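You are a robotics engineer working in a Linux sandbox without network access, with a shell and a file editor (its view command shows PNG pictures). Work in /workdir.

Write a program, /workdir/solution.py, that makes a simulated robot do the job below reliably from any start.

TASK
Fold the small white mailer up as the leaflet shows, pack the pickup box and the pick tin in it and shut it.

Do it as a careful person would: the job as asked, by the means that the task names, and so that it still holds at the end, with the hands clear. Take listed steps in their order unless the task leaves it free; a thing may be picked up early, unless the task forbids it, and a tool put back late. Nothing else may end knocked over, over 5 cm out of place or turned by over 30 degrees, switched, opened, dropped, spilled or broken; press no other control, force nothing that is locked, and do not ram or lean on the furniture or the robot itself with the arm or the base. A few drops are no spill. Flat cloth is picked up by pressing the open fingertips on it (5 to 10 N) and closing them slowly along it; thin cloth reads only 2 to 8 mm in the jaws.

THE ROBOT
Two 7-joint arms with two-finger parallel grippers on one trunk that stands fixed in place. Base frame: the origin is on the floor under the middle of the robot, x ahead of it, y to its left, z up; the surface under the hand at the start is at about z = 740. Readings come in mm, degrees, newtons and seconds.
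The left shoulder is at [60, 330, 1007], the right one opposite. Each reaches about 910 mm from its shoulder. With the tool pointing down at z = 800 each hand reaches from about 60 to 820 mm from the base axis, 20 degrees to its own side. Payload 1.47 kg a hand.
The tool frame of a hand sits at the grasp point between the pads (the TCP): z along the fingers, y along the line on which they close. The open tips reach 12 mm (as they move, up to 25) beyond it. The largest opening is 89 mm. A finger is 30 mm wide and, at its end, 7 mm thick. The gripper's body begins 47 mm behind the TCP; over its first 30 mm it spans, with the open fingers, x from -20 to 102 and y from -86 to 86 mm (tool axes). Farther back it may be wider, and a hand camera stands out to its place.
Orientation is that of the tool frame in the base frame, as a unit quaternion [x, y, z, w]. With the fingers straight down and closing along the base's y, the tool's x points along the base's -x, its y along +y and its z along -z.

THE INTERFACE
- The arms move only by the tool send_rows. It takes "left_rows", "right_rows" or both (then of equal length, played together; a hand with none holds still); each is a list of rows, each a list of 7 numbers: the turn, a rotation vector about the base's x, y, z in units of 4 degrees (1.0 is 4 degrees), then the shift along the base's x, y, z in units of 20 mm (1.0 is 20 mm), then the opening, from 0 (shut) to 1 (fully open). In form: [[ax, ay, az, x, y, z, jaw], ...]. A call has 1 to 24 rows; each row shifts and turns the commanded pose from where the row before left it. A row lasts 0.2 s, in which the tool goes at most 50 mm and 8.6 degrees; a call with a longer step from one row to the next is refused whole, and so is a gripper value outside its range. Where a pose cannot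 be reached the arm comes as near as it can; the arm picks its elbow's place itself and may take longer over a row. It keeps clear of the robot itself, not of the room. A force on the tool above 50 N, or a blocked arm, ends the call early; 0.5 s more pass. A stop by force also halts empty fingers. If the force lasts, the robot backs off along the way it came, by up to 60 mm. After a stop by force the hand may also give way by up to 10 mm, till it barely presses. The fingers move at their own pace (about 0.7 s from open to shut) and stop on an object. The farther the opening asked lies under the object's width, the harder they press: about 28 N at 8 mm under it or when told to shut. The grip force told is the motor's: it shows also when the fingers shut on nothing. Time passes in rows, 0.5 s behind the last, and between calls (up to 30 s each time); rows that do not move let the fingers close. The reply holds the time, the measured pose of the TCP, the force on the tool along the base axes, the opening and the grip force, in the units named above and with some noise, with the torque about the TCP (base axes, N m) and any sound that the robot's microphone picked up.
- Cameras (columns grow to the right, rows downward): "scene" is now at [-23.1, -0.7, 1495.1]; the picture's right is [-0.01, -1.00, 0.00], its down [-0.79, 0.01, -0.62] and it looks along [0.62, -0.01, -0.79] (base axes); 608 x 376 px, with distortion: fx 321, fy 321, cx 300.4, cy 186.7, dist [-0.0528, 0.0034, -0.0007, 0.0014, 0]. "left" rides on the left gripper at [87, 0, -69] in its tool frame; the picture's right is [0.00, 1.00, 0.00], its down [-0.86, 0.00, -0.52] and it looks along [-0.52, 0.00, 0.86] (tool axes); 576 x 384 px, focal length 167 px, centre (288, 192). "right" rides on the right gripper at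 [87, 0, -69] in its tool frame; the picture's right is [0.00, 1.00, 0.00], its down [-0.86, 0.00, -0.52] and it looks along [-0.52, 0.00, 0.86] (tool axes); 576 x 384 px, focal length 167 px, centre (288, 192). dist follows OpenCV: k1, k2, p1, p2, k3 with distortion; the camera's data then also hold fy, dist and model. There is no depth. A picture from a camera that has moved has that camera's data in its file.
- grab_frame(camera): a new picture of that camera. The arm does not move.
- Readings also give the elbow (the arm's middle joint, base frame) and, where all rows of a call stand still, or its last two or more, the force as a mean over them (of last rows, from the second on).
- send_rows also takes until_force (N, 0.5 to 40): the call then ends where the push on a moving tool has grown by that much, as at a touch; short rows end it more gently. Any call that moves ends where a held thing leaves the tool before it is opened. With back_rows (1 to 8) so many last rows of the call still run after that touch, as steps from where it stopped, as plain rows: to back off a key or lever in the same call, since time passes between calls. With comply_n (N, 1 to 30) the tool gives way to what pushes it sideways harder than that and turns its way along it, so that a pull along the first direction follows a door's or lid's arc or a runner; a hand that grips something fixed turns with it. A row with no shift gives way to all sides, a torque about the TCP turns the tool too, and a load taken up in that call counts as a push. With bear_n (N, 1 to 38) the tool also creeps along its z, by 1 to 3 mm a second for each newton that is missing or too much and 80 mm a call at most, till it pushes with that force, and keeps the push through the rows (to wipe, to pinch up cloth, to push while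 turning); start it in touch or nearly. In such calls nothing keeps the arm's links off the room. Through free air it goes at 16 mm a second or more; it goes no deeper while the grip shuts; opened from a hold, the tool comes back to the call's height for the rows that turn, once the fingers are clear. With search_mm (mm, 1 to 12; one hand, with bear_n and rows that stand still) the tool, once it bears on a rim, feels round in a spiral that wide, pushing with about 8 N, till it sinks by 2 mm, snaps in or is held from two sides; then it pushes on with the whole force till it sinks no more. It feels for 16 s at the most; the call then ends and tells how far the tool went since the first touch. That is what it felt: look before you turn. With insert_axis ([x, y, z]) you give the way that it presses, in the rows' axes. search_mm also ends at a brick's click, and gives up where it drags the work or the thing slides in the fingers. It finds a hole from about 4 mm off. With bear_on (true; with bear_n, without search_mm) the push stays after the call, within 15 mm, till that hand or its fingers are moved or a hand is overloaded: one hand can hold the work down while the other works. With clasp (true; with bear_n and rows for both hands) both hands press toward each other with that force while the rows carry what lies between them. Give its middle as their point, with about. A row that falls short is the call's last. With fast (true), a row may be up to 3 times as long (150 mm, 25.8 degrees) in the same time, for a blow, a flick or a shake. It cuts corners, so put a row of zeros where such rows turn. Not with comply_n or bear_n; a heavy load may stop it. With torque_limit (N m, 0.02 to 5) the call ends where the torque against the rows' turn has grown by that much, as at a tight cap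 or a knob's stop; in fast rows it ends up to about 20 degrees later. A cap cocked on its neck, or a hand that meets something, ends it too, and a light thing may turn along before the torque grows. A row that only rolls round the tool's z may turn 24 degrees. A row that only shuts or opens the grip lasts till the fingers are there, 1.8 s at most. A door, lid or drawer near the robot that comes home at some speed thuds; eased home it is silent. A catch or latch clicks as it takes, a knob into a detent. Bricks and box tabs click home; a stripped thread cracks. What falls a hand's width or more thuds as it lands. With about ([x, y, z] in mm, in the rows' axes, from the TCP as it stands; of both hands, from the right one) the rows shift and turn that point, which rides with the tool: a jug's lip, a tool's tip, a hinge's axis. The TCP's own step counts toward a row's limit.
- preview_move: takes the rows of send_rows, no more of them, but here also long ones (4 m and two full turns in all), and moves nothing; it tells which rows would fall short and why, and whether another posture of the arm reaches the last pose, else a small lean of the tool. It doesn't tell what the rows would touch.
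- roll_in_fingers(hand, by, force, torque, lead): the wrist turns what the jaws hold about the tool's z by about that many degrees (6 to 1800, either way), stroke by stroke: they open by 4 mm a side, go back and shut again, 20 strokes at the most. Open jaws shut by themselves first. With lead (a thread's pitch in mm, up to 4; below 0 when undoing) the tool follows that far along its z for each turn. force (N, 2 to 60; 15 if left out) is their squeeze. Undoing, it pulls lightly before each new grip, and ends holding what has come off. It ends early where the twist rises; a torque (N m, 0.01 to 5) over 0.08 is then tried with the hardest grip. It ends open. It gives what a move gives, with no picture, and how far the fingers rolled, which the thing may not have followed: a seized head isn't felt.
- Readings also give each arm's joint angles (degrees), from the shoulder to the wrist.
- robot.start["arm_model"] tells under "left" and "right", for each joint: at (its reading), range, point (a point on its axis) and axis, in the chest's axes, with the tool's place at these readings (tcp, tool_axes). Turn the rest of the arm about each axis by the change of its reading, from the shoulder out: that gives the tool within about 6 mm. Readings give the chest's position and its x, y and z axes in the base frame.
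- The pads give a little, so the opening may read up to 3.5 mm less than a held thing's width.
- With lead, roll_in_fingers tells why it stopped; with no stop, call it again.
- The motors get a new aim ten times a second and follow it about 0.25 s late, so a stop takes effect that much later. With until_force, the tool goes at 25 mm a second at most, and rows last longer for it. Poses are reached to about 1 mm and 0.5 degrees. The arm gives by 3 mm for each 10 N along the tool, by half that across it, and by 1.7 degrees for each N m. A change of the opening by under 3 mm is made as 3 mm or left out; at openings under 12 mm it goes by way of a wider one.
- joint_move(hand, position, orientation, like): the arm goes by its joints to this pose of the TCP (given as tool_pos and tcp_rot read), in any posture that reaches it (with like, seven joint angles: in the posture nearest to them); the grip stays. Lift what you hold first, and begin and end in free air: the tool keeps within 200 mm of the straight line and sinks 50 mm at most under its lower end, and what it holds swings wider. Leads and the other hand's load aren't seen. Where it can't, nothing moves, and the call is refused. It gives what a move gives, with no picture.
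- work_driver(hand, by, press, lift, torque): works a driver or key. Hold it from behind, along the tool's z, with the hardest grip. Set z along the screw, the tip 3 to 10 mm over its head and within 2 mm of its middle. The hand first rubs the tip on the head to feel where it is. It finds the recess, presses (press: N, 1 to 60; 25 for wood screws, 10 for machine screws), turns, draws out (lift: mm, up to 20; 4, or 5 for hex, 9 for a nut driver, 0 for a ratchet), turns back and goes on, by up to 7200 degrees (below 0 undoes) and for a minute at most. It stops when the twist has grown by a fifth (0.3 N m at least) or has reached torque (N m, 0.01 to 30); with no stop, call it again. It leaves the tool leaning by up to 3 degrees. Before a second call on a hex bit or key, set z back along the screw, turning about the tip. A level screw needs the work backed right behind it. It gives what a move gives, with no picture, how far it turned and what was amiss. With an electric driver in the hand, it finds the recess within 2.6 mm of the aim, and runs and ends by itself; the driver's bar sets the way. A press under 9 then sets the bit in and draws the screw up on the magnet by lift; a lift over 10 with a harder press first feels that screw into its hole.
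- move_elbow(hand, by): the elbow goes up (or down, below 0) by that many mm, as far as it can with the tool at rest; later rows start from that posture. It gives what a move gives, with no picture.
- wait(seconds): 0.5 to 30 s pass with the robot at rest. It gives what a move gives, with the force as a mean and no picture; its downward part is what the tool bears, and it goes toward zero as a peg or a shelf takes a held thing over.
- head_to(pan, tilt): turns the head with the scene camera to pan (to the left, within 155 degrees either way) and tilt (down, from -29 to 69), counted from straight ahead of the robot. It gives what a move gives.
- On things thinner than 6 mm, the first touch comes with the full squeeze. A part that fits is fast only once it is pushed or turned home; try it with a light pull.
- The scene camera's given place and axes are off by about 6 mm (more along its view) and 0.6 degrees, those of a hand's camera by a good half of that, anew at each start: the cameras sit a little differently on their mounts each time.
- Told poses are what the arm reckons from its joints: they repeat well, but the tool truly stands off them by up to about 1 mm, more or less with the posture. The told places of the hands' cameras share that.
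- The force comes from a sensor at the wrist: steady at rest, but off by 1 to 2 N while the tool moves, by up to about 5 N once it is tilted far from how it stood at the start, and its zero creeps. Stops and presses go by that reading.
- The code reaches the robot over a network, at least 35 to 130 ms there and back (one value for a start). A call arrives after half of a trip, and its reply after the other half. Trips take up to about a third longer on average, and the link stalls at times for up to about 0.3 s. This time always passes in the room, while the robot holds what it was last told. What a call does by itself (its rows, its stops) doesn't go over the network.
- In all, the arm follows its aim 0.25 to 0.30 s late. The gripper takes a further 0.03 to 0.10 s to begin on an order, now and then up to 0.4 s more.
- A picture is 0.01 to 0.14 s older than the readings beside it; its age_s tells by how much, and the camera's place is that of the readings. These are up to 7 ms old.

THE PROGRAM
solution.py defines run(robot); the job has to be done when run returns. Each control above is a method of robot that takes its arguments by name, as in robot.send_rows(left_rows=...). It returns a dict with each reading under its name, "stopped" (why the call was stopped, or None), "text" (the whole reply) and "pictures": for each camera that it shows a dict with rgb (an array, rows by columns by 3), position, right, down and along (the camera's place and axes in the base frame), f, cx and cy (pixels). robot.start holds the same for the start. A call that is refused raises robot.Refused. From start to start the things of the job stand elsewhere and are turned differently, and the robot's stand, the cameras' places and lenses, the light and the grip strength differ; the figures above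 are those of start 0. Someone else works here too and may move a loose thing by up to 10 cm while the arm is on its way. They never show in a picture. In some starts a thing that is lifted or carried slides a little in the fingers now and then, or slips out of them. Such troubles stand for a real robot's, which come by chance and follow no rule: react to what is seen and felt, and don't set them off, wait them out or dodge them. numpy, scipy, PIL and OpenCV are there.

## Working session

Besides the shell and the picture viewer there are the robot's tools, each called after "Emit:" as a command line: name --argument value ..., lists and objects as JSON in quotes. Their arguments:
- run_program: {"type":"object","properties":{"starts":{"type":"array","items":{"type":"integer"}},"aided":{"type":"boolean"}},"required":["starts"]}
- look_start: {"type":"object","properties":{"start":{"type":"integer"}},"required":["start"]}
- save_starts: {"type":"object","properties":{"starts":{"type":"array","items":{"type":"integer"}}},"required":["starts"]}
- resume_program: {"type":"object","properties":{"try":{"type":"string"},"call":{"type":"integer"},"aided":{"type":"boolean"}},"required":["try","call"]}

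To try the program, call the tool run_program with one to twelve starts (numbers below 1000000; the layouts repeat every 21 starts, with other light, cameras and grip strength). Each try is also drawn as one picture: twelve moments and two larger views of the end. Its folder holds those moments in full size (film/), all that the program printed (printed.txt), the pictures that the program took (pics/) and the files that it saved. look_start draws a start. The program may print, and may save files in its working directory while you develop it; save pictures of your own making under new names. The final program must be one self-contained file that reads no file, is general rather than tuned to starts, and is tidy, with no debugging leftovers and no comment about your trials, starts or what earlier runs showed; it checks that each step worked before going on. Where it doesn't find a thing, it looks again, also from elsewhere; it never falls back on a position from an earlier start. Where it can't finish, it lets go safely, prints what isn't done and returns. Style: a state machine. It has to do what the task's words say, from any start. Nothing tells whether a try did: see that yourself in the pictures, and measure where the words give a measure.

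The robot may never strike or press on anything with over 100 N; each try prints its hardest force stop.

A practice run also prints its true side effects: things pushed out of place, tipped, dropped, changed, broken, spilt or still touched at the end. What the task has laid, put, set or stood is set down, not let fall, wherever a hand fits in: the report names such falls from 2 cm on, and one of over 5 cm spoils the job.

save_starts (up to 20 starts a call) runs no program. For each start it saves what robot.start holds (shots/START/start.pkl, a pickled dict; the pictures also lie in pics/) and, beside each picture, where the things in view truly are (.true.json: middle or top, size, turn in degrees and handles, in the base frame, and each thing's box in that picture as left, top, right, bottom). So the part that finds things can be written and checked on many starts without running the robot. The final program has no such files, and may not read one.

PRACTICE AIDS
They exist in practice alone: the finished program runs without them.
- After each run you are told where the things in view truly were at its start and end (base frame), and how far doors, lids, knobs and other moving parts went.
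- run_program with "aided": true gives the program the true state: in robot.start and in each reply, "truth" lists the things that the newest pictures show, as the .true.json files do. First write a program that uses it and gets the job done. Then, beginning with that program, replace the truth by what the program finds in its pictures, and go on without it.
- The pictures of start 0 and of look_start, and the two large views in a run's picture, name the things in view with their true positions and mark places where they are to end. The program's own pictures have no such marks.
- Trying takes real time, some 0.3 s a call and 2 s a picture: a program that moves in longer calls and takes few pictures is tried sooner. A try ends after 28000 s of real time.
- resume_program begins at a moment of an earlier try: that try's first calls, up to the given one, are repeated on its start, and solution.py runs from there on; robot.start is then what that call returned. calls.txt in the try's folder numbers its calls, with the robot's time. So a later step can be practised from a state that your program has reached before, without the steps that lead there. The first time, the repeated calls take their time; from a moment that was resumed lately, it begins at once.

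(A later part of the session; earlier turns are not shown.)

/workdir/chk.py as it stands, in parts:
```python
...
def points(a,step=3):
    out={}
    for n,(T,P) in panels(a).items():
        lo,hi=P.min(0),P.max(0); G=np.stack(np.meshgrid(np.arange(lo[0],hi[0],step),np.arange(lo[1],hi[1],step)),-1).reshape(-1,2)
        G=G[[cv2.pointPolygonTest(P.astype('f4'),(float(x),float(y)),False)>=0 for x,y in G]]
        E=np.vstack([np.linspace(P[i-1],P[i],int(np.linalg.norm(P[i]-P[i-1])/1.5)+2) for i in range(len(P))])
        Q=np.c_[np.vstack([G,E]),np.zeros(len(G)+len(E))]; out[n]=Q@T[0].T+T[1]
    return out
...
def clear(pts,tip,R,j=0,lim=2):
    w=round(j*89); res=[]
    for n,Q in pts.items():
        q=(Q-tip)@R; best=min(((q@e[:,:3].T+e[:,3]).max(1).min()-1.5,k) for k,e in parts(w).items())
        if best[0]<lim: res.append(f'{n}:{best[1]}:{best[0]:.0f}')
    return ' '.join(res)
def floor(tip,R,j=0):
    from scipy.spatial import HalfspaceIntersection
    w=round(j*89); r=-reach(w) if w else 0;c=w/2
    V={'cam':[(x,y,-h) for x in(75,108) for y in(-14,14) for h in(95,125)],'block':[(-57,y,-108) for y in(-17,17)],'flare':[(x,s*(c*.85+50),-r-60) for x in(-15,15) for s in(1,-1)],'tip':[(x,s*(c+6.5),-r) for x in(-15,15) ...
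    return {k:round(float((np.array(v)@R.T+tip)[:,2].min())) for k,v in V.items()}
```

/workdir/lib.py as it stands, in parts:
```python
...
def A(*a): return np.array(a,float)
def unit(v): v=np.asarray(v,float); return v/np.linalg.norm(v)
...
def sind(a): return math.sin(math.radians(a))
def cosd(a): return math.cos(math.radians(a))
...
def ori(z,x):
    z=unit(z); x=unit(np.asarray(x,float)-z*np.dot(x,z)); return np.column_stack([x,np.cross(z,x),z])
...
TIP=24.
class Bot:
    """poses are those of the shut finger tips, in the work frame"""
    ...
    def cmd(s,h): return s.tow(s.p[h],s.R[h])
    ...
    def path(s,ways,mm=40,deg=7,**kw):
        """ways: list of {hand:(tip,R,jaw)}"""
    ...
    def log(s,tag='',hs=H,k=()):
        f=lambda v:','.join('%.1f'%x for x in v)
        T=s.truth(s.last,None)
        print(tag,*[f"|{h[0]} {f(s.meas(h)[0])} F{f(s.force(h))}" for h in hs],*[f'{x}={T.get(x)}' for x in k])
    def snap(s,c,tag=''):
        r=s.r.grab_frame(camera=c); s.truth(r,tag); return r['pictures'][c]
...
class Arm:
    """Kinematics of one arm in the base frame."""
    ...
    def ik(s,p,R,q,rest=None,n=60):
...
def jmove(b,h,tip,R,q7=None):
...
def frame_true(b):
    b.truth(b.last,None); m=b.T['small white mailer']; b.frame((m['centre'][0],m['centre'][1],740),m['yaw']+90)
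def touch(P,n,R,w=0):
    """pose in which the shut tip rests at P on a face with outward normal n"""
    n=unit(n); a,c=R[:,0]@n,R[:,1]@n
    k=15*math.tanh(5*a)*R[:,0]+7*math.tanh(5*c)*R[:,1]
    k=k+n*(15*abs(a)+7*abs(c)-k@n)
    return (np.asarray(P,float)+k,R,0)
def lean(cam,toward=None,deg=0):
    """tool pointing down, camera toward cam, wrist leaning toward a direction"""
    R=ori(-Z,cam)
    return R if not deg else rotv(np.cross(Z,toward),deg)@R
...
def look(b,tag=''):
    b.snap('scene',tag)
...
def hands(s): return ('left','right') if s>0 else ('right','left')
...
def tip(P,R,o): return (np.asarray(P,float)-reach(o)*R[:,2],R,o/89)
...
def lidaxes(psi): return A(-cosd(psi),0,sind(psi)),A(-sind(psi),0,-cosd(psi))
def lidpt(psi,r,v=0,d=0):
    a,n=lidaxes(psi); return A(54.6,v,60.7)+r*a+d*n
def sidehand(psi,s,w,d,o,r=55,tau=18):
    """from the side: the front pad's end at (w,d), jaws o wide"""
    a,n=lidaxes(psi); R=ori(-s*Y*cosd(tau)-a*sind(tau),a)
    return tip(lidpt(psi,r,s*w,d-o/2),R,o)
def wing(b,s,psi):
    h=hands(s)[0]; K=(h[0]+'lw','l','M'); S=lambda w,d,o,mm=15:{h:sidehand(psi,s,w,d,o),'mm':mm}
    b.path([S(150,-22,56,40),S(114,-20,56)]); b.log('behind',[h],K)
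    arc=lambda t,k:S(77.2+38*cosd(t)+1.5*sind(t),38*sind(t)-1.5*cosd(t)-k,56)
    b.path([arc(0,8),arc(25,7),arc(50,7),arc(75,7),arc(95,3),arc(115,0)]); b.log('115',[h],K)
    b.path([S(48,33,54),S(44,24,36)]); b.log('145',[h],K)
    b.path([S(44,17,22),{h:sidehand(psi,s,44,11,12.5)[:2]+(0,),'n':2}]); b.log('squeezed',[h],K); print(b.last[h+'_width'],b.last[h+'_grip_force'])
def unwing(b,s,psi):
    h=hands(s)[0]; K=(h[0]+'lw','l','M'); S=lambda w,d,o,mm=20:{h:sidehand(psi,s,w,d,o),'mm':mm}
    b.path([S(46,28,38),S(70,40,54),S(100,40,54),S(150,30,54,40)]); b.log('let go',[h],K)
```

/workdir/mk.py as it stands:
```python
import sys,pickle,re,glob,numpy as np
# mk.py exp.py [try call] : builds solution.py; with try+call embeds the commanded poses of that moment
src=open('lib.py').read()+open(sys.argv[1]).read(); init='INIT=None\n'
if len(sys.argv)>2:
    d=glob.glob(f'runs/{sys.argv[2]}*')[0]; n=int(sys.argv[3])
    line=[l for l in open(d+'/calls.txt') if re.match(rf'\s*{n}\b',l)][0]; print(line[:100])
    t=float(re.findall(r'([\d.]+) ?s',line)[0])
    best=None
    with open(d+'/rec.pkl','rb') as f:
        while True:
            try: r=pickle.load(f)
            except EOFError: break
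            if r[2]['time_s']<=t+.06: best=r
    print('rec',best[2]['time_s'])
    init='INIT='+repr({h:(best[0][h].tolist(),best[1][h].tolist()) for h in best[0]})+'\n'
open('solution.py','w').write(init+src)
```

Emit:
resume_program --try "038_start16" --call 121 --aided true

```text
start 16: the program ran to its end; ended at 271 s after 23 calls; force stops 0; side effects: none; picture: runs/039_start16/film.png
truly, at the start (base frame, mm): small white mailer middle [471.0, -55.0, 741.0], turned -97.0 degrees; pickup box middle [539.0, 278.0, 749.0], turned -98.0 degrees; small white mailer inside top [475.0, -56.0, 743.0], turned -97.0 degrees; pick tin middle [532.0, -305.0, 748.0], turned 9.0 degrees; small white mailer left inner wall middle [494.0, 127.0, 741.0], turned to 0.0 degrees (shut 90.0, open 0.0); small white mailer left wall top middle [490.0, 95.0, 741.0], turned to 0.0 degrees (shut 90.0, open 0.0); small white mailer left front ear middle [403.0, 63.0, 741.0], turned to -0.0 degrees (shut 90.0, open 0.0); small white mailer left outer wall middle [486.0, 62.0, 741.0], turned to -0.0 degrees (shut 90.0, open 0.0); small white mailer right inner wall middle [449.0, -237.0, 741.0], turned to 0.0 degrees (shut 90.0, open 0.0); small white mailer right wall top middle [453.0, -205.0, 741.0], turned to 0.0 degrees (shut 90.0, open 0.0); small white mailer right outer wall middle [457.0, -172.0, 741.0], turned to -0.0 degrees (shut 90.0, open 0.0); small white mailer right front ear middle [376.0, -153.0, 741.0], turned to -0.0 degrees (shut 90.0, open 0.0); small white mailer left back ear middle [566.0, 43.0, 741.0], turned to 0.0 degrees (shut 90.0, open 0.0); small white mailer right back ear middle [539.0, -173.0, 741.0], turned to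 0.0 degrees (shut 90.0, open 0.0); small white mailer front wall middle [389.0, -45.0, 741.0], turned to 0.0 degrees (shut 90.0, open 0.0); small white mailer left lid wing middle [648.0, 22.0, 741.0], turned to 0.0 degrees (shut 90.0, open 0.0)
truly, at the end (base frame, mm): small white mailer middle [476.0, -9.0, 741.0], turned -90.0 degrees; pickup box middle [539.0, 278.0, 749.0], turned -98.0 degrees; small white mailer inside top [480.0, -9.0, 743.0], turned -90.0 degrees; pick tin middle [532.0, -305.0, 748.0], turned 9.0 degrees; small white mailer right wall top middle [476.0, -94.0, 801.0], turned to 80.9 degrees (shut 90.0, open 0.0); small white mailer right inner wall middle [476.0, -90.0, 773.0], turned to 98.3 degrees (shut 90.0, open 0.0); small white mailer lid middle [555.0, -8.0, 847.0], turned to -26.8 degrees (shut 90.0, open 0.0); small white mailer right back ear middle [507.0, -94.0, 770.0], turned to 89.5 degrees (shut 90.0, open 0.0); small white mailer back wall middle [530.0, -8.0, 771.0], turned to 89.0 degrees (shut 90.0, open 0.0); small white mailer right outer wall middle [476.0, -97.0, 771.0], turned to 89.6 degrees (shut 90.0, open 0.0); small white mailer right lid wing middle [556.0, -107.0, 847.0], turned to 0.0 degrees (shut 90.0, open 0.0); small white mailer right front ear middle [446.0, -94.0, 770.0], turned to 89.5 degrees (shut 90.0, open 0.0); small white mailer front wall middle [421.0, -9.0, 771.0], turned to 89.1 degrees (shut 90.0, open 0.0); small white mailer left lid wing middle [555.0, 90.0, 847.0], turned to 0.0 degrees (shut 90.0, open 0.0); small white mailer left wall top middle [476.0, 77.0, 800.0], turned to 92.3 degrees (shut 90.0, open 0.0); small white mailer tuck flap middle [592.0, -8.0, 916.0], turned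 to -0.7 degrees (shut 90.0, open 0.0)
truly, parts that move: small white mailer left inner wall turns from 90 (shut) to 0 (open) degrees: 0 at the start, 0 to 98.3 on the way, 87 at the end; small white mailer left wall top turns from 90 (shut) to 0 (open) degrees: 0 at the start, 0 to 92.3 on the way, 92.3 at the end; small white mailer left front ear turns from 90 (shut) to 0 (open) degrees: -0 at the start, -0 to -0 on the way, -0 at the end; small white mailer left outer wall turns from 90 (shut) to 0 (open) degrees: -0 at the start, -0 to 90.4 on the way, 89.5 at the end; small white mailer right inner wall turns from 90 (shut) to 0 (open) degrees: 0 at the start, 0 to 107.6 on the way, 98.3 at the end; small white mailer right wall top turns from 90 (shut) to 0 (open) degrees: 0 at the start, 0 to 98.7 on the way, 80.9 at the end; small white mailer right outer wall turns from 90 (shut) to 0 (open) degrees: -0 at the start, -0 to 90.4 on the way, 89.6 at the end; small white mailer right front ear turns from 90 (shut) to 0 (open) degrees: -0 at the start, -0 to 90.1 on the way, 89.5 at the end
.9
   >> left hand out of reach, approached as far as the arm can: row 3 (row 3: joint 7 at its end (1 is at the shoulder); short by 6.0 mm and 4.0 degrees)
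   SHORT left 126.0
behind |l 43.9,206.1,115.2 F-0.1,-0.3,0.1 llw=0.0 l=-26.8 M=476,-9,741/0/0
   >> left hand out of reach, approached as far as the arm can: row 1 (row 1: joint 7 at its end (1 is at the shoulder); short by 10.0 mm and 7.0 degrees)
   SHORT left 149.1
115 |l 43.8,206.0,115.1 F0.2,-0.3,0.0 llw=0.0 l=-26.8 M=476,-9,741/0/0
   >> left hand out of reach, approached as far as the arm can: row 1 (row 1: joint 7 at its end (1 is at the shoulder); short by 12.0 mm and 7.0 degrees)
   SHORT left 165.3
145 |l 42.7,206.1,114.8 F-0.2,-0.5,0.0 llw=0.0 l=-26.8 M=476,-9,741/0/0
   >> left hand out of reach, approached as far as the arm can: row 1 (row 1: joint 7 at its end (1 is at the shoulder); short by 12.0 mm and 7.0 degrees)
   SHORT left 164.8
squeezed |l 42.7,206.1,114.8 F-0.2,-0.7,0.0 llw=0.0 l=-26.8 M=476,-9,741/0/0
22.4 0.1
   >> right hand out of reach, approached as far as the arm can: row 1 (row 1: the arm would meet the other arm; short by 6.0 mm and 6.0 degrees)
   SHORT right 136.1
   >> right hand out of reach, approached as far as the arm can: row 1 (row 1: the arm would meet the other arm; short by 11.0 mm and 7.0 degrees)
   SHORT right 130.6
behind |r 16.6,-37.1,65.7 F-0.1,-0.3,0.0 rlw=0.0 l=-26.8 M=476,-9,741/0/0
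   >> right hand out of reach, approached as far as the arm can: row 1 (row 1: the arm would meet the other arm; short by 9.0 mm and 7.0 degrees)
   SHORT right 76.4
115 |r 16.6,-37.1,65.7 F0.0,-0.3,-0.1 rlw=0.0 l=-26.8 M=476,-9,741/0/0
   >> right hand out of reach, approached as far as the arm can: row 1 (row 1: the arm would meet the other arm; short by 6.0 mm and 7.0 degrees)
   SHORT right 74.5
145 |r 16.6,-37.1,65.7 F0.0,-0.2,0.0 rlw=0.0 l=-26.8 M=476,-9,741/0/0
   >> right hand out of reach, approached as far as the arm can: row 1 (row 1: the arm would meet the other arm; short by 6.0 mm and 7.0 degrees)
   SHORT right 75.3
squeezed |r 16.6,-37.1,65.7 F-0.1,-0.3,-0.1 rlw=0.0 l=-26.8 M=476,-9,741/0/0
22.1 0.1
   >> left hand out of reach, approached as far as the arm can: row 1 (row 1: joint 7 at its end (1 is at the shoulder); short by 12.0 mm and 7.0 degrees)
   SHORT left 67.7
let go |l 42.7,206.1,114.8 F-0.1,-0.6,0.0 llw=0.0 l=-26.8 M=476,-9,741/0/0
   T  M=476,-9,741/0/0 bw=89.0 fw=89.1 l=-26.8 lwt=92.3 rbe=89.5 rfe=89.5 riw=98.3 row=89.6 rwt=80.9 tuck=-0.7
```

```bash
cd /workdir; head -20 runs/039*/printed.txt | cut -c1-250; python3 - <<'EOF'
import pickle
f=open('/workdir/runs/039_start16/rec.pkl','rb')
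while True:
    try: p,R,r=pickle.load(f)
    except EOFError: break
    print(r['time_s'],r['left_joint angles'],r['right_joint angles'])
st=pickle.load(open('/workdir/shots/16/start.pkl','rb'))
print(st['arm_model']['left']['range'],st['arm_model']['right']['range'])
EOF
```

```text
   >> left hand out of reach, approached as far as the arm can: row 19 (row 19: joint 7 at its end (1 is at the shoulder); short by 3.0 mm and 4.0 degrees)
   >> left hand out of reach, approached as far as the arm can: row 1 (row 1: joint 7 at its end (1 is at the shoulder); short by 5.0 mm and 7.0 degrees)
   SHORT left 143.5
   SHORT right 142.7
gripped |l 48.1,264.3,147.2 F-0.3,-0.1,-0.3 |r 45.2,-278.3,145.4 F0.4,-0.4,-0.1
75.7 70.7
   >> right hand out of reach, approached as far as the arm can: row 12 (row 12: the arm would meet the other arm; short by 7.0 mm and 2.0 degrees)
   SHORT right 49.2
tin |r 4.2,-12.3,56.4 F0.3,-0.3,0.0
   >> right hand out of reach, approached as far as the arm can: row 1 (row 1: the arm would meet the other arm; short by 25.0 mm and 4.0 degrees)
   SHORT right 229.8
pushed |r 3.9,-12.4,56.2 F0.2,-0.3,-0.1
   >> left hand out of reach, approached as far as the arm can: row 4 (row 4: the arm would meet the other arm; short by 31.0 mm and 0.0 degrees)
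   SHORT left 137.0
box |l 3.3,118.0,99.6 F0.1,0.0,0.0
   >> left hand out of reach, approached as far as the arm can: row 1 (row 1: the arm would meet the other arm; short by 34.0 mm and 0.0 degrees)
   SHORT left 103.6
   T  M=476,-9,741/0/0 bw=89.0 fw=89.1 l=-26.8 liw=87.0 low=89.5 lwt=92.3 rbe=89.5 rfe=89.5 riw=98.3 row=89.6 rwt=80.9
[(array([  56., -296.,    8.]), 9.0, 0), (array([ 63., 287.,   9.]), -98.0, 0)]
   >> right hand out of reach, approached as far as the arm can: row 4 (row 4: the arm would meet the other arm; short by 10.0 mm and 7.0 degrees)
246.9 [-109.7, -101.9, 59.6, 114.7, 88.2, 122.3, 175.3] [86.6, 25.6, -87.6, 122.2, 29.7, 60.7, 138.7]
247.8 [-109.7, -101.7, 59.7, 114.7, 88.3, 122.3, 175.3] [85.1, 26.6, -86.8, 121.9, 30.8, 60.8, 141.3]
250.8 [-92.2, -97.4, 70.6, 126.1, 84.6, 110.1, 142.2] [94.5, 44.3, -67.0, 112.0, 48.4, 58.7, 175.6]
251.7 [-92.2, -97.4, 70.6, 126.1, 84.6, 110.1, 142.2] [94.5, 44.3, -67.0, 112.1, 48.4, 58.6, 175.6]
253.1 [-85.3, -98.0, 70.1, 117.6, 88.1, 111.3, 158.3] [94.5, 44.2, -67.0, 112.1, 48.4, 58.6, 175.6]
254.5 [-85.2, -98.0, 70.1, 117.7, 88.1, 111.3, 158.2] [94.5, 44.3, -67.0, 112.1, 48.4, 58.6, 175.6]
255.8 [-96.9, -101.7, 63.1, 123.8, 85.1, 118.8, 140.9] [94.5, 44.2, -67.0, 112.1, 48.4, 58.6, 175.6]
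257.7 [-117.2, -102.1, 60.6, 105.2, 94.4, 139.2, 161.0] [86.8, 64.2, -82.1, 102.5, 70.2, 90.6, 175.2]
258.5 [-117.2, -102.1, 60.6, 105.2, 94.3, 139.1, 161.0] [86.2, 66.1, -83.5, 101.9, 72.1, 93.2, 175.1]
259.8 [-121.1, -88.4, 73.6, 96.1, 89.8, 134.5, 175.5] [86.2, 66.0, -83.4, 101.9, 72.1, 93.2, 175.1]
260.6 [-121.0, -88.6, 73.5, 96.2, 89.8, 134.5, 175.5] [86.2, 66.0, -83.4, 101.9, 72.1, 93.2, 175.1]
262.0 [-120.3, -86.6, 75.2, 96.5, 87.8, 132.5, 175.4] [86.2, 66.0, -83.4, 101.9, 72.1, 93.2, 175.1]
263.4 [-120.3, -86.6, 75.2, 96.5, 87.8, 132.5, 175.4] [86.2, 66.0, -83.4, 101.9, 72.1, 93.2, 175.1]
264.8 [-120.3, -86.6, 75.3, 96.5, 87.8, 132.5, 175.4] [86.3, 67.0, -84.2, 101.9, 73.0, 94.1, 175.3]
266.2 [-120.3, -86.6, 75.3, 96.5, 87.8, 132.5, 175.4] [86.3, 67.0, -84.2, 101.9, 73.0, 94.1, 175.3]
267.1 [-120.3, -86.6, 75.3, 96.5, 87.8, 132.5, 175.4] [86.3, 67.0, -84.2, 101.9, 73.0, 94.1, 175.3]
268.5 [-120.3, -86.6, 75.2, 96.5, 87.8, 132.5, 175.4] [86.3, 67.0, -84.2, 101.9, 73.0, 94.1, 175.3]
269.9 [-120.3, -86.6, 75.2, 96.5, 87.8, 132.5, 175.4] [86.3, 67.0, -84.2, 101.9, 73.0, 94.1, 175.3]
271.3 [-120.3, -86.6, 75.3, 96.5, 87.8, 132.5, 175.4] [86.3, 67.0, -84.2, 101.9, 73.0, 94.1, 175.3]
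[[-175.0, 175.0], [-116.0, 118.0], [-175.0, 175.0], [-3.0, 181.0], [-175.0, 175.0], [-95.0, 178.0], [-175.0, 175.0]] [[-175.0, 175.0], [-116.0, 118.0], [-175.0, 175.0], [-3.0, 181.0], [-175.0, 175.0], [-95.0, 178.0], [-175.0, 175.0]]
```

```bash
cd /workdir; python3 - <<'EOF'
import pickle,glob,numpy as np
np.set_printoptions(precision=2,suppress=True,linewidth=200)
st=pickle.load(open('/workdir/shots/16/start.pkl','rb'))
for h in('left','right'):
    m=st['arm_model'][h]; print(h,m['at']); print(np.array(m['point'])); print(np.array(m['axis']))
for r in ('022','025','027','028','030','034','037','038'):
    f=open(glob.glob(f'/workdir/runs/{r}*')[0]+'/rec.pkl','rb'); L=[]
    while True:
        try: L.append(pickle.load(f)[2])
        except EOFError: break
    for x in L[::4]+L[-1:]: print(r,x['time_s'],np.round(x['left_joint angles']).astype(int),np.round(x['left_elbow']).astype(int),np.round(x['right_joint angles']).astype(int),np.round(x['right_elbow']).astype(int))
EOF
```

```text
left [39.51, -12.1, -13.47, 123.59, -3.0, 68.23, -152.58]
[[ 60.  330.    0. ]
 [ 60.  330.    0. ]
 [ 12.6 369.1 286.5]
 [ 58.9 346.8 297.2]
 [368.5 190.5 241.9]
 [368.5 190.5 241.9]
 [435.9 155.5 144.9]]
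[[ 0.    0.   -1.  ]
 [ 0.64  0.77  0.  ]
 [ 0.16 -0.13 -0.98]
 [ 0.44  0.9  -0.05]
 [-0.82  0.43  0.37]
 [ 0.46  0.89 -0.  ]
 [ 0.    0.    1.  ]]
right [77.97, -36.53, -46.24, 125.89, -25.77, 82.08, -138.14]
[[  60.  -330.     0. ]
 [  60.  -330.     0. ]
 [  23.6 -500.6  235.4]
 [  66.8 -480.   257. ]
 [ 349.4 -272.7  279.1]
 [ 349.4 -272.7  279.1]
 [ 406.2 -222.1  182.1]]
[[ 0.    0.    1.  ]
 [-0.98  0.21  0.  ]
 [-0.12 -0.58  0.8 ]
 [-0.56  0.71  0.43]
 [ 0.74  0.66 -0.14]
 [-0.67  0.75 -0.  ]
 [ 0.   -0.   -1.  ]]
022 16.4 [ 18  16  13 136  -8  29 121] [ 178  279 1275] [ 16  22   0 126   0  32  22] [ 211 -288 1260]
022 25.4 [  5  14  32 143  51   7 100] [ 169  292 1282] [ 21  24 -12 115   6  42  71] [ 219 -280 1254]
022 33.8 [  0  19  39 142  59   0  91] [ 193  298 1272] [ 26  16 -12 114   3  51  78] [ 179 -283 1276]
022 43.1 [  0  19  39 142  59   0  91] [ 192  298 1272] [ 13  28   4 115  36  46  55] [ 239 -284 1240]
022 48.7 [  0  18  39 143  59   0  91] [ 191  297 1272] [ 28  22   5 118  26  38  78] [ 197 -250 1259]
022 53.7 [  0  18  39 143  59   1  91] [ 191  297 1272] [ 15  25   6 116  34  48  60] [ 222 -281 1252]
022 58.2 [ 14  -5  20 151   3  34 146] [  79  307 1303] [16  6 11 99 -1 75  2] [ 136 -298 1293]
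025 24.4 [-37  22  75 145  65  -4  -9] [ 188  363 1274] [ 16  24  -6 114   4  42 -18] [ 221 -291 1254]
025 29.5 [-34  46  72 145  55 -23 -14] [ 272  414 1198] [ 17  28  -5 117   4  36 -15] [ 235 -280 1242]
025 40.1 [-34  46  72 146  55 -23 -14] [ 271  414 1199] [  3  21   6 109  36  66 -36] [ 214 -317 1262]
025 49.9 [-34  46  72 146  55 -24 -14] [ 272  415 1197] [  8  29  10 114  47  55 -42] [ 244 -296 1238]
025 54.9 [-35  47  72 146  54 -24 -14] [ 273  417 1196] [ 24  26   8 117  35  39 -22] [ 216 -251 1248]
025 61.0 [-10  -7  45 151   8  34  53] [  69  294 1302] [14  6  6 99 -1 75 -4] [ 137 -304 1293]
027 62.7 [-16   2  40 144  -3  35  52] [ 118  311 1298] [27 16 15 88 -4 76 17] [ 169 -258 1275]
027 68.1 [-16   2  40 144  -2  35  52] [ 117  311 1298] [ 31  32  10 109  -9  38  20] [ 226 -220 1228]
027 72.8 [-10  15  34 140 -19  30  67] [ 182  321 1278] [ 31  32  10 109  -9  38  20] [ 227 -221 1228]
027 80.2 [-15   2  37 163 125  33 -72] [ 117  312 1299] [ 30  32  10 109  -9  38  20] [ 227 -221 1228]
027 86.2 [-14  26  62 135 109 -13 -46] [ 217  320 1260] [ 30  32  10 109  -9  38  20] [ 227 -221 1228]
027 88.3 [-12  32  63 132 108 -19 -47] [ 241  321 1243] [ 30  32  10 109  -9  39  20] [ 227 -221 1228]
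028 87.0 [-13  26  62 135 109 -13 -45] [ 217  318 1260] [ 30  32  10 109  -9  38  20] [ 227 -221 1228]
028 96.6 [ 13  15  35 143  75   0  -4] [ 167  275 1279] [ 30  32  10 109  -9  38  20] [ 227 -221 1228]
028 104.5 [ -3  -6  34 161 118  28 -54] [  73  301 1303] [ 30  32  10 109  -9  38  20] [ 227 -221 1228]
028 112.8 [  6  21  32 128 -19  36 143] [ 201  286 1265] [14  7  5 99  0 74 -7] [ 144 -304 1291]
030 118.5 [-10   6  37 130  23  39 100] [ 136  311 1294] [ 16   4  -2 112   0  63 103] [ 132 -312 1295]
030 130.4 [ -1  27  33 128   9  19 110] [ 232  305 1249] [ -9  -6  24 149  66  24  47] [  78 -311 1304]
030 141.9 [-14   5  39 129  23  41  98] [ 132  314 1295] [ -1  23  31 130  17  22 101] [ 216 -306 1260]
030 150.2 [ 21  35  30 114 104 -34  19] [ 242  231 1220] [ -1  24  31 131  17  19 100] [ 219 -306 1257]
030 161.8 [-111  -25  126  135   36   36   78] [ 153  204 1260] [ -1  24  31 131  17  19 100] [ 219 -306 1257]
030 169.6 [-120  -13  130  134   58   48   58] [ 144  264 1285] [ -1  24  30 131  17  19 101] [ 219 -306 1257]
030 175.3 [-102  -29  133  118   36   44   98] [ 133  167 1245] [ -1  24  30 131  17  19 100] [ 219 -306 1257]
030 178.1 [-101  -31  133  118   34   44  100] [ 132  160 1241] [ -1  23  30 131  17  20 101] [ 218 -305 1258]
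034 161.2 [-105   -8  117  133   38   47   75] [ 121  281 1294] [ -1  24  31 132  17  18 100] [ 219 -306 1257]
034 167.8 [-106  -24  123  134   33   38   82] [ 143  205 1264] [ -1  24  31 132  17  18 100] [ 218 -306 1258]
034 180.2 [-79 -51  99 117  57  67 174] [  68   91 1184] [ 12  17  17 125  -9  39 125] [ 189 -286 1272]
034 186.6 [-86 -48 107 122  73  60 161] [  92   99 1192] [ 12  16  18 125  -8  39 125] [ 183 -287 1275]
034 192.0 [-83 -55 106 118  63  62 170] [  80   77 1162] [ 12  16  18 126  -8  39 126] [ 183 -287 1274]
034 197.3 [-78 -51  96 116  55  70 175] [  65   94 1189] [  8   5  17 126  -2  50 116] [ 132 -304 1295]
037 189.1 [-79 -51  99 117  57  67 174] [  68   91 1184] [ 12  16  18 125  -8  40 126] [ 182 -287 1275]
037 196.6 [-84 -56 108 118  65  61 170] [  83   74 1158] [ 13  16  17 125  -9  39 126] [ 181 -287 1275]
037 201.3 [-84 -56 108 117  65  61 171] [  82   73 1155] [ 13  16  18 125  -9  40 126] [ 181 -287 1275]
037 204.2 [-78 -51  96 115  56  70 175] [  64   93 1187] [  8   5  17 126  -2  50 116] [ 133 -304 1294]
038 205.1 [-78 -51  97 117  56  68 173] [  65   92 1186] [  8   5  17 125  -2  50 116] [ 133 -303 1294]
038 209.0 [-80 -52 100 119  60  65 172] [  68   87 1179] [  8   5  17 125  -2  50 116] [ 133 -303 1294]
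038 220.1 [-79 -52 100 119  60  65 172] [  67   87 1178] [  8  12  23 123  -7  47 125] [ 163 -296 1284]
038 230.0 [-79 -52 100 119  60  65 172] [  67   87 1179] [ 86  38 -59 122  48  47 174] [ 119 -131 1221]
038 235.6 [-79 -52 100 119  60  65 172] [  67   87 1179] [ 97  39 -75 122  46  57 174] [  85 -129 1225]
038 242.3 [-64 -23  75 122  24  66  89] [  61  216 1282] [ 121   19 -112  124   20   65   87] [  61 -239 1290]
038 242.3 [-64 -23  75 122  24  66  89] [  61  216 1282] [ 121   19 -112  124   20   65   87] [  61 -239 1290]
```

```bash
cd /workdir
cat > t2.py <<'EOF'
INIT=None
exec(open('lib.py').read())
import pickle
st=pickle.load(open('shots/16/start.pkl','rb'))
rng=np.random.default_rng(0)
def sols(h,tipp,R,o):
    a=Arm(st,h); p=o+tipp-TIP*R[:,2]; out=[]
    for s5 in (-90,0,90):
      for s7 in (-120,0,120):
        for s6 in (-50,70):
          rest=A(15,20,10,100,s5,s6,s7); q,e=a.ik(p,R,rest)
          q,e=a.ik(p,R,q,rest=np.r_[q[:2],10,q[3:]])
          if e<1 and not any(np.abs(q-x).max()<25 for x in out): out.append(q)
    return out
for x0 in (470,550):
  o=A(x0,0,740)
  for w in (170,44):
    p,R,j=sidehand(117,1,w,0,40); print(x0,w,*[q.round().astype(int) for q in sols('left',p,R,o)],sep='\n   ')
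  p,R,j=sidehand(85,1,44,0,40); print(x0,85,*[q.round().astype(int) for q in sols('left',p,R,o)],sep='\n   ')
EOF
python3 t2.py
```

```text
470
   170
   [  44  114  -95  106 -173  157  -72]
   [ -12   77    5   52 -118  -91   77]
   [ -21   42   14  101   59   82 -113]
   [ -24   83   40   48 -151  -82   90]
   [-31  94  75  47 173 -80 107]
470
   44
   [  61  113  -93  108 -173  144  -68]
   [   0   74    4   57 -109  -82   77]
   [ -17   43   26  104   64   67 -110]
   [ -16   83   45   53 -150  -69   93]
   [-22  94  77  51 173 -67 111]
470
   85
   [  -2   55    4   94 -100  -71   28]
   [ -18   30   28  120   79   60 -149]
   [ -36   75   58   87 -156  -44   61]
   [  12   27   -6  120   88   73 -150]
   [-41  86  76  86 173 -42  84]
550
   170
   [  31  112 -102   82 -173  145  -71]
   [ -27   58   28   79   47   79 -100]
   [ -10   54    2   77   65   91 -106]
550
   44
   [  46  111 -100   85 -173  134  -67]
   [-21  59  37  82  48  65 -97]
   [-37  77  64  85  14  54 -79]
   [   1   53    4   80   72   81 -104]
550
   85
   [   0   72    2   55 -105  -76   49]
   [ -21   43   33  102   67   56 -139]
   [-51  82  75 107  -5  32 -97]
   [ -16   81   46   50 -150  -62   65]
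   [  -1   39    8  101   80   68 -142]
   [-21  91  77  49 173 -60  83]
```

```bash
cd /workdir; python3 - <<'EOF'
import json,glob,cv2,numpy as np
names=set()
for s in range(21):
    for f in glob.glob(f'shots/{s}/pics/*scene.true.json'):
        T=json.load(open(f)); T=T['things'] if isinstance(T,dict) else T
        names|={t['name'] for t in T}
print([n for n in names if 'mailer' not in n])
ims=[cv2.imread(f'shots/{s}/pics/000_scene.png')[40:330,60:550] for s in (4,8,11,15,16,18,1,7,14)]
cv2.imwrite('v/a.png',np.vstack([np.hstack(ims[i:i+3]) for i in (0,3,6)]))
EOF
```

```text
['pickup box', 'pick tin', 'amplifier chassis', 'lamp jewel', 'preamp valve']
```

View /workdir/v/a.png

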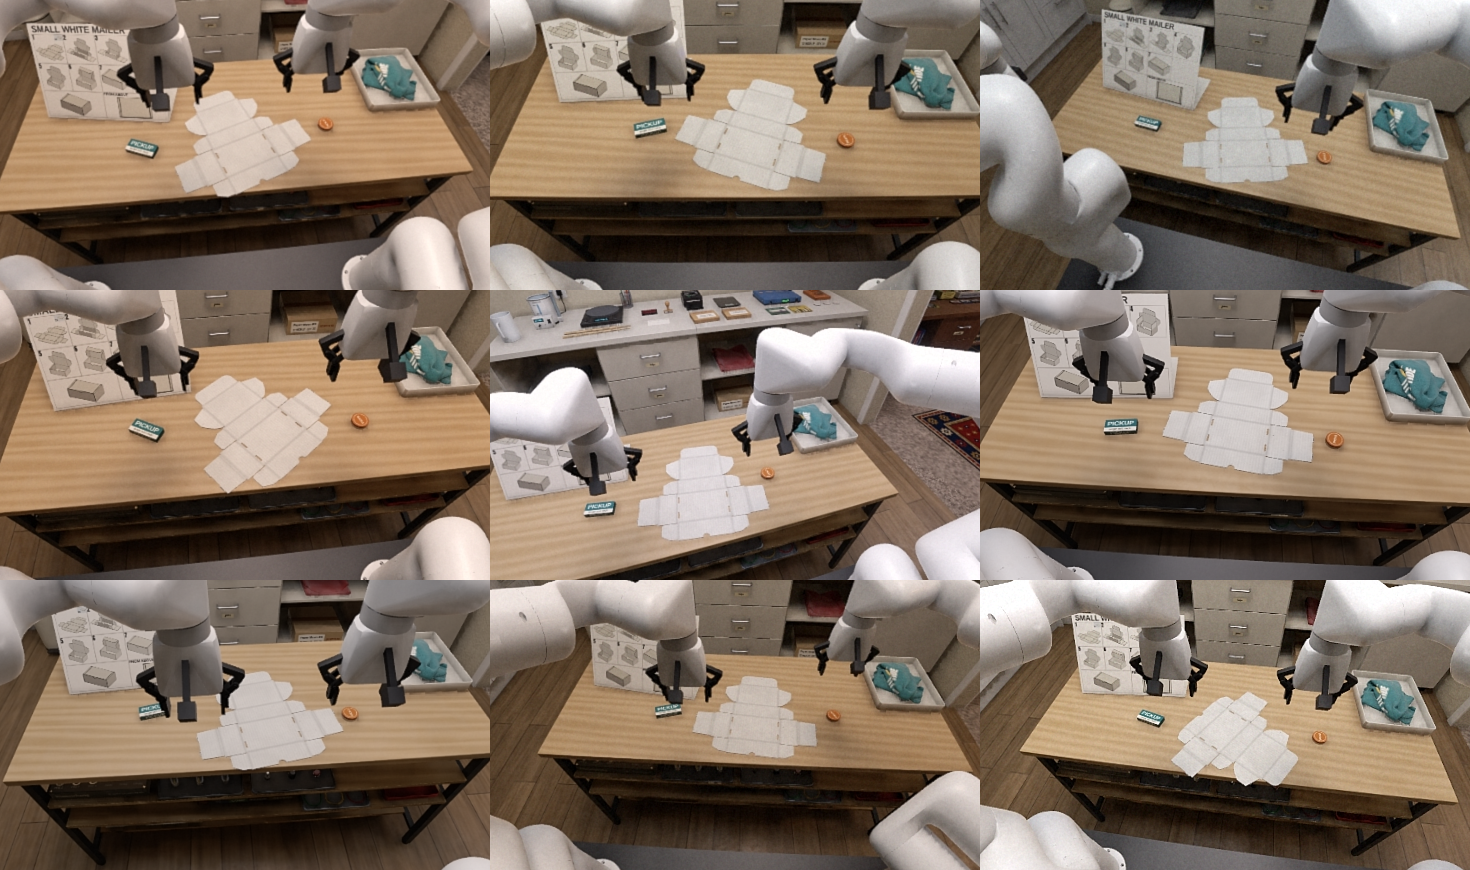

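```bash
cd /workdir; cat >> lib.py <<'EOF'
def pack(b):
    T=b.T; loc=lambda n:b.F.T@(A(*T[n]['centre'][:2],740)-b.o)
    P=loc('pick tin'); Q=loc('pickup box'); a=(T['pickup box']['yaw']-10)%180-170; R=lean(-X); Rq=b.F.T@lean(A(cosd(a),sind(a),0)); Rp=lean(A(-1,1,0))
    jmove(b,'right',P+160*Z,Rp,-120); jmove(b,'left',Q+160*Z,Rq,a)
    b.path([{'right':tip(P+30*Z,Rp,75),'left':tip(Q+30*Z,Rq,70)},{'right':tip(P+6*Z,Rp,75),'left':tip(Q+7*Z,Rq,70),'mm':12},
       {'right':tip(P+6*Z,Rp,50)[:2]+(0,),'left':tip(Q+7*Z,Rq,42)[:2]+(0,)},{'right':(),'left':(),'n':2}]); b.log('gripped'); print(b.last['right_width'],b.last['left_width'])
    h='right'; G=lambda P,o:tip(P,R,o)[:2]
    b.path([{h:(P+100*Z,),'left':(Q+100*Z,)},{h:((4,-12,100),R)},{h:G((4,-12,25),50)},{h:G((4,-12,9),50),'mm':6}]); b.log('tin',[h])
    b.path([{h:tip((4,-12,9),R,58)},{h:((4,-12,45),)},{h:((4,26,45),R,0),'n':3},{h:((4,26,8),),'mm':20},{h:((4,-13,8),),'mm':10},{h:((4,-5,12),)},{h:((4,-5,110),)},{h:((4,-230,130),Rp)}]); b.log('pushed',[h])
    h='left'
    b.path([{h:((4,150,100),lean(A(-1,-.4,0)))},{h:((4,15,100),R)},{h:G((4,15,30),42)},{h:G((4,15,10),42),'mm':6}]); b.log('box',[h])
    b.path([{h:tip((4,15,10),R,50)},{h:((4,15,110),)}]); b.snap(h,None); b.path([{h:((4,200,130),lean(A(-1,-1,0)))}]); look(b)
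    print([(b.F.T@(A(*b.T[n]['centre'])-b.o),b.T[n]['yaw'],b.T[n]['tilt']) for n in ('pick tin','pickup box') if n in b.T])
EOF
cat > e1.py <<'EOF'
def run(robot):
    b=Bot(robot); frame_true(b)
    pack(b); frame_true(b)
    psi=117; h='right'
    b.path([{'right':sidehand(psi,-1,170,25,50),'left':sidehand(92,1,170,-12,40)}]); b.log('sides')
    b.path([{h:sidehand(psi,-1,64,25,50,r=60)},{h:sidehand(psi,-1,64,1.5,3,r=60)[:2]+(0,),'n':3}]); b.log('deep',[h],('l','M')); print(b.last['right_width'])
    b.path([{h:sidehand(p,-1,64,1.5,3,r=60)[:2]} for p in (110,101,92)]); b.log('92',[h],('l','M'))
    psi=92
    wing(b,1,psi)
    b.path([{h:sidehand(psi,-1,64,20,40,r=60)},{h:sidehand(psi,-1,150,20,40)}])
    wing(b,-1,psi)
    unwing(b,1,psi); look(b); b.snap('left',None)
EOF
python3 mk.py e1.py 038 121
```

```text
121 242.3 s grab_frame

rec 242.3
```

Emit:
resume_program --try "038_start16" --call 121 --aided true

```text
start 16: the program ran to its end; ended at 297 s after 25 calls; force stops 0; side effects: pk box lid is still touched; pk box right dust is still touched; picture: runs/040_start16/film.png
truly, at the start (base frame, mm): small white mailer middle [471.0, -55.0, 741.0], turned -97.0 degrees; pickup box middle [539.0, 278.0, 749.0], turned -98.0 degrees; small white mailer inside top [475.0, -56.0, 743.0], turned -97.0 degrees; pick tin middle [532.0, -305.0, 748.0], turned 9.0 degrees; small white mailer left inner wall middle [494.0, 127.0, 741.0], turned to 0.0 degrees (shut 90.0, open 0.0); small white mailer left wall top middle [490.0, 95.0, 741.0], turned to 0.0 degrees (shut 90.0, open 0.0); small white mailer left front ear middle [403.0, 63.0, 741.0], turned to -0.0 degrees (shut 90.0, open 0.0); small white mailer left outer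 wall middle [486.0, 62.0, 741.0], turned to -0.0 degrees (shut 90.0, open 0.0); small white mailer right inner wall middle [449.0, -237.0, 741.0], turned to 0.0 degrees (shut 90.0, open 0.0); small white mailer right wall top middle [453.0, -205.0, 741.0], turned to 0.0 degrees (shut 90.0, open 0.0); small white mailer right outer wall middle [457.0, -172.0, 741.0], turned to -0.0 degrees (shut 90.0, open 0.0); small white mailer right front ear middle [376.0, -153.0, 741.0], turned to -0.0 degrees (shut 90.0, open 0.0); small white mailer left back ear middle [566.0, 43.0, 741.0], turned to 0.0 degrees (shut 90.0, open 0.0); small white mailer right back ear middle [539.0, -173.0, 741.0], turned to 0.0 degrees (shut 90.0, open 0.0); small white mailer front wall middle [389.0, -45.0, 741.0], turned to 0.0 degrees (shut 90.0, open 0.0); small white mailer left lid wing middle [648.0, 22.0, 741.0], turned to 0.0 degrees (shut 90.0, open 0.0)
truly, at the end (base frame, mm): small white mailer middle [474.0, -11.0, 742.0], turned -90.0 degrees; pickup box middle [474.0, 4.0, 753.0], turned 180.0 degrees; small white mailer inside top [478.0, -11.0, 744.0], turned -90.0 degrees; pick tin middle [472.0, -59.0, 752.0], turned 51.0 degrees; small white mailer right lid wing middle [526.0, -66.0, 855.0], turned to 172.0 degrees (shut 90.0, open 0.0); small white mailer lid middle [529.0, -11.0, 854.0], turned to -4.6 degrees (shut 90.0, open 0.0); small white mailer right wall top middle [473.0, -96.0, 802.0], turned to 81.0 degrees (shut 90.0, open 0.0); small white mailer tuck flap middle [534.0, -11.0, 932.0], turned to -0.6 degrees (shut 90.0, open 0.0); small white mailer left lid wing middle [509.0, 62.0, 856.0], turned to 102.7 degrees (shut 90.0, open 0.0); small white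 mailer right inner wall middle [473.0, -92.0, 773.0], turned to 98.3 degrees (shut 90.0, open 0.0); small white mailer right outer wall middle [473.0, -99.0, 772.0], turned to 89.6 degrees (shut 90.0, open 0.0); small white mailer back wall middle [527.0, -11.0, 773.0], turned to 90.7 degrees (shut 90.0, open 0.0); small white mailer left wall top middle [473.0, 75.0, 801.0], turned to 92.2 degrees (shut 90.0, open 0.0); small white mailer left outer wall middle [474.0, 78.0, 772.0], turned to 89.5 degrees (shut 90.0, open 0.0); small white mailer left inner wall middle [474.0, 71.0, 772.0], turned to 87.1 degrees (shut 90.0, open 0.0); small white mailer front wall middle [419.0, -10.0, 771.0], turned to 89.4 degrees (shut 90.0, open 0.0)
truly, parts that move: small white mailer left inner wall turns from 90 (shut) to 0 (open) degrees: 0 at the start, 0 to 87.1 on the way, 87.1 at the end; small white mailer left wall top turns from 90 (shut) to 0 (open) degrees: 0 at the start, 0 to 92.3 on the way, 92.2 at the end; small white mailer left front ear turns from 90 (shut) to 0 (open) degrees: -0 at the start, -0 to -0 on the way, -0 at the end; small white mailer left outer wall turns from 90 (shut) to 0 (open) degrees: -0 at the start, -0 to 89.5 on the way, 89.5 at the end; small white mailer right inner wall turns from 90 (shut) to 0 (open) degrees: 0 at the start, 0 to 98.3 on the way, 98.3 at the end; small white mailer right wall top turns from 90 (shut) to 0 (open) degrees: 0 at the start, 0 to 81 on the way, 81 at the end; small white mailer right outer wall turns from 90 (shut) to 0 (open) degrees: -0 at the start, -0 to 89.6 on the way, 89.6 at the end; small white mailer right front ear turns from 90 (shut) to 0 (open) degrees: -0 at the start, -0 to -0 on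 the way, -0 at the end
gripped |l 62.7,286.9,6.5 F0.1,0.1,-0.8 |r 55.9,-295.7,3.7 F0.6,-0.1,-0.2
49.7 42.1
tin |r 3.6,-11.4,6.9 F0.5,0.1,-0.4
pushed |r 3.6,-229.9,130.0 F0.6,-0.4,-0.3
box |l 4.0,14.8,9.7 F0.0,0.0,-0.8
   T  M=476,-9,741/0/0 bw=89.0 fw=89.1 l=-26.8 liw=87.0 low=89.5 lwt=92.3 riw=98.3 row=89.6 rwt=80.9 tuck=-0.7
[(array([  4., -48.,  11.]), 52.0, 0), (array([ 4., 15., 12.]), -179.0, 0)]
sides |l 88.4,169.7,115.6 F-2.4,1.6,-0.3 |r 79.5,-167.1,109.5 F0.4,-0.1,0.1
deep |r 81.2,-63.7,114.6 F0.1,0.2,-0.1 l=-26.5 M=475,-11,742/0/0
2.9
92 |r 55.9,-64.0,121.2 F0.8,-0.4,-0.6 l=-3.2 M=476,-11,742/0/1
behind |l 103.9,111.1,113.5 F-2.1,1.5,-0.4 llw=0.0 l=-3.3 M=477,-11,742/0/1
115 |l 48.9,60.4,114.9 F-2.0,3.6,-0.3 llw=115.9 l=-3.5 M=475,-14,742/2/0
145 |l 49.6,43.9,116.8 F-2.8,2.8,0.1 llw=146.7 l=-3.6 M=477,-12,742/0/1
squeezed |l 51.5,44.8,116.1 F-0.6,0.9,-0.3 llw=172.0 l=-3.7 M=475,-11,742/1/1
8.1 27.9
behind |r 104.2,-111.1,113.1 F0.9,-0.4,0.2 rlw=0.5 l=-4.2 M=475,-10,742/1/1
115 |r 48.2,-60.3,115.1 F0.8,-3.1,-0.2 rlw=119.7 l=-4.5 M=475,-7,742/0/1
145 |r 49.6,-44.2,115.4 F0.1,-1.6,-0.2 rlw=149.1 l=-4.5 M=475,-9,742/0/1
squeezed |r 50.8,-44.2,116.2 F1.3,1.1,0.1 rlw=172.0 l=-4.6 M=473,-11,742/0/1
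8.3 28.0
let go |l 52.3,147.7,115.5 F-2.0,1.5,-0.2 llw=102.7 l=-4.6 M=474,-11,742/0/1
   T  M=474,-11,742/0/1 bw=90.7 fw=89.4 l=-4.6 liw=87.1 llw=102.7 low=89.5 lwt=92.2 riw=98.3 rlw=172.0 row=89.6 rwt=81.0 tuck=-0.6
```

```bash
cd /workdir
cat >> lib.py <<'EOF'
def pack(b):
    T=b.T; loc=lambda n:b.F.T@(A(*T[n]['centre'][:2],740)-b.o)
    P=loc('pick tin'); Q=loc('pickup box'); a=(T['pickup box']['yaw']-10)%180-170; R=lean(-X); Rq=b.F.T@lean(A(cosd(a),sind(a),0)); Rp=lean(A(-1,1,0))
    jmove(b,'right',P+160*Z,Rp,-120); jmove(b,'left',Q+160*Z,Rq,a)
    b.path([{'right':tip(P+30*Z,Rp,75),'left':tip(Q+30*Z,Rq,70)},{'right':tip(P+7*Z,Rp,75),'left':tip(Q+7*Z,Rq,70),'mm':12},
       {'right':tip(P+7*Z,Rp,50)[:2]+(0,),'left':tip(Q+7*Z,Rq,42)[:2]+(0,)},{'right':(),'left':(),'n':2}]); b.log('gripped'); print(b.last['right_width'],b.last['left_width'])
    h='right'; G=lambda P,o:tip(P,R,o)[:2]
    b.path([{h:(P+100*Z,),'left':(Q+100*Z,)},{h:((4,12,100),R)},{h:G((4,12,25),50)},{h:G((4,12,10),50),'mm':6}]); b.log('tin',[h])
    b.path([{h:tip((4,12,10),R,58)},{h:((4,12,45),)},{h:((4,-26,45),R,0),'n':3},{h:((4,-26,8),),'mm':20},{h:((4,11,8),),'mm':10},{h:((4,3,12),)},{h:((4,3,110),)},{h:((4,-230,130),Rp)}]); b.log('pushed',[h])
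    h='left'
    b.path([{h:((4,150,100),lean(A(-1,-.4,0)))},{h:((4,-16,100),R)},{h:G((4,-16,30),42)},{h:G((4,-16,10),42),'mm':6}]); b.log('box',[h])
    b.path([{h:tip((4,-16,10),R,50)},{h:((4,-16,110),)}]); b.snap(h,None); b.path([{h:((4,200,130),lean(A(-1,-1,0)))}]); look(b)
    print([(b.F.T@(A(*b.T[n]['centre'])-b.o),b.T[n]['yaw'],b.T[n]['tilt']) for n in ('pick tin','pickup box') if n in b.T])
def wing(b,s,psi,full=True):
    h=hands(s)[0]; K=(h[0]+'lw','l','M'); S=lambda w,d,o,mm=15:{h:sidehand(psi,s,w,d,o),'mm':mm}
    arc=lambda t,k:S(77.2+38*cosd(t)+1.5*sind(t),38*sind(t)-1.5*cosd(t)-k,56)
    b.path([S(150,-14,20,40),S(114,-14,20),arc(0,8),arc(25,7),arc(50,7),arc(75,7),arc(95,3),arc(115,0),S(48,33,54),S(44,24,36)]); b.log('145',[h],K)
    b.path([S(44,17,22)|{'n':2}]+([{h:sidehand(psi,s,44,7,8.5)[:2]+(0,),'n':2}] if full else [])); b.log('squeezed',[h],K); print(b.last[h+'_width'],b.last[h+'_grip_force'])
def flappt(psi,th,q,v=0,d=0):
    a,n=lidaxes(psi-th); return lidpt(psi,104.8,v)+q*a+d*n
def twotips(P1,P2,s,sig=25):
    """pad ends at P1 (rear) and P2 (front), wrist leaning to side s"""
    y=unit(P1-P2); z=np.cross(Y,y); R=ori(z*cosd(sig)-s*Y*sind(sig),-s*Y)
    return tip((P1+P2)/2+(15*R[:,0] if sig else 0),R,np.linalg.norm(P1-P2))
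def vblock(psi,th,s,r=78,q=33): return twotips(lidpt(psi,r,0,-1.5),flappt(psi,th,q,0,-1.5),s)
def flap(b,s,psi):
    h=hands(s)[0]; K=('tuck','l','M')
    def at(t,k,l,o=56):
        P2=flappt(psi,t,38,0,-1.5-k); return {h:twotips(P2+o*A(cosd(l),0,-sind(l)),P2,s),'mm':15}
    p=at(0,22,0,20)[h]
    b.path([{h:(p[0]+A(0,s*90,40),p[1],p[2])},{h:(p[0]+A(0,0,40),)},at(0,22,0,20),at(0,8,0,30),at(25,7,0),at(50,7,0),at(75,6,8),at(95,2,15)]); b.log('95',[h],K)
    b.path([{h:vblock(psi,108,s),'mm':10}]); b.log('V',[h],K)
def backstop(b,s):
    h=hands(s)[0]; R=ori(-unit(A(.3,s*1.1,1)),X); P=touch(A(55.5,0,38),X,R)[0]
    b.path([{h:(P+A(30,s*150,60),R,0)},{h:(P+A(20,0,0),)},{h:(P+A(2,0,0),),'mm':10}]); b.log('backstop',[h],('M',))
def shut(b,s):
    h=hands(s)[0]; K=('tuck','l','llw','rlw','M')
    for ws in (((80,110),(65,110),(50,112)),((40,113),(32,113)),((27,113),(22,112))):
        b.path([{h:vblock(p,t,s),'mm':12} for p,t in ws]); b.log(f'psi{ws[-1][0]}',H,K)
    def top(p,l):
        P1=lidpt(p,78,0,-1.5); return {h:twotips(P1,P1+62*A(-cosd(l),0,sind(l)),s),'mm':8}
    b.path([top(22,-12),top(20,0),top(10,0)]); b.log('10',H,K)
    b.path([top(0,0),top(-2,0)|{'n':3}]); b.log('down',H,K)
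    b.path([top(10,0),top(40,0)|{'mm':20}]); b.log('off',H,K)
EOF
cat > e1.py <<'EOF'
def run(robot):
    b=Bot(robot); frame_true(b)
    pack(b); frame_true(b)
    psi=117; h='left'
    b.path([{h:sidehand(psi,1,170,20,36),'right':sidehand(92,-1,170,-14,20)}]); b.log('sides')
    b.path([{h:sidehand(psi,1,64,20,36,r=60)},{h:sidehand(psi,1,64,1.5,3,r=60)[:2]+(0,),'n':3}]+[{h:sidehand(p,1,64,1.5,3,r=60)[:2]} for p in (110,101,92)]); b.log('92',[h],('l','M'))
    psi=92
    wing(b,-1,psi)
    b.path([{h:sidehand(psi,1,64,20,40,r=60)},{h:sidehand(psi,1,150,20,40)}])
    wing(b,1,psi,False)
    unwing(b,1,psi)
    flap(b,1,psi)
    unwing(b,-1,psi)
    backstop(b,-1)
    shut(b,1)
    b.path([{'left':(b.cmd('left')[0]+A(0,150,80),),'right':(b.cmd('right')[0]+A(20,-150,80),)}]); look(b); b.snap('left',None); b.last=robot.wait(seconds=5); look(b)
EOF
cat > t2.py <<'EOF'
exec(open('chk.py').read())
def ang(psi,th,w=90): return points(dict(fw=90,bw=90,l=90-psi,tuck=th,llw=w,rlw=102,low=90,row=90,lwt=90,rwt=90,liw=90,riw=90,lfe=90,lbe=90,rfe=90,rbe=90))
for p,t in ((92,108),(65,110),(40,113),(22,112)):
    v=vblock(p,t,1); print(p,v[0],v[1][:,2].round(2)*100,v[2]*89,clear(ang(p,t),*v,lim=6))
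R=ori(-unit(A(.3,-1.1,1)),X); P=touch(A(55.5,0,38),X,R)[0]; print(P,clear(ang(92,108),P,R,0,lim=15),floor(P,R))
print(clear(ang(92,108),*sidehand(92,-1,70,40,54),lim=5))
EOF
python3 t2.py; python3 mk.py e1.py 038 121
```

```text
92 [ 45.5 -13.7 153.4] [-46. -42. -78.] 37.90990445579664 l:tip-1:0 tuck:tip1:-0
65 [  4.7 -13.7 138.8] [ -3. -42. -91.] 37.10653200313275 l:tip-1:0 tuck:tip1:-1
40 [-23.1 -13.6 110.1] [ 38. -42. -82.] 35.881912445071016 l:tip-1:0 tuck:tip1:-1
22 [-34.8 -13.7  83.7] [ 61. -42. -67.] 36.29267654425046 fw:tip1:4 l:tip-1:0 tuck:tip1:-1
[70.2  2.2 36. ] bw:tip-1:-0 l:block:-5 tuck:body:1 rbe:body:3 rlw:block:-5 row:body:0 rwt:body:4 riw:body:5 {'cam': 74, 'block': 102, 'flare': 37, 'tip': 29}
rlw:tip-1:-3
121 242.3 s grab_frame

rec 242.3
```

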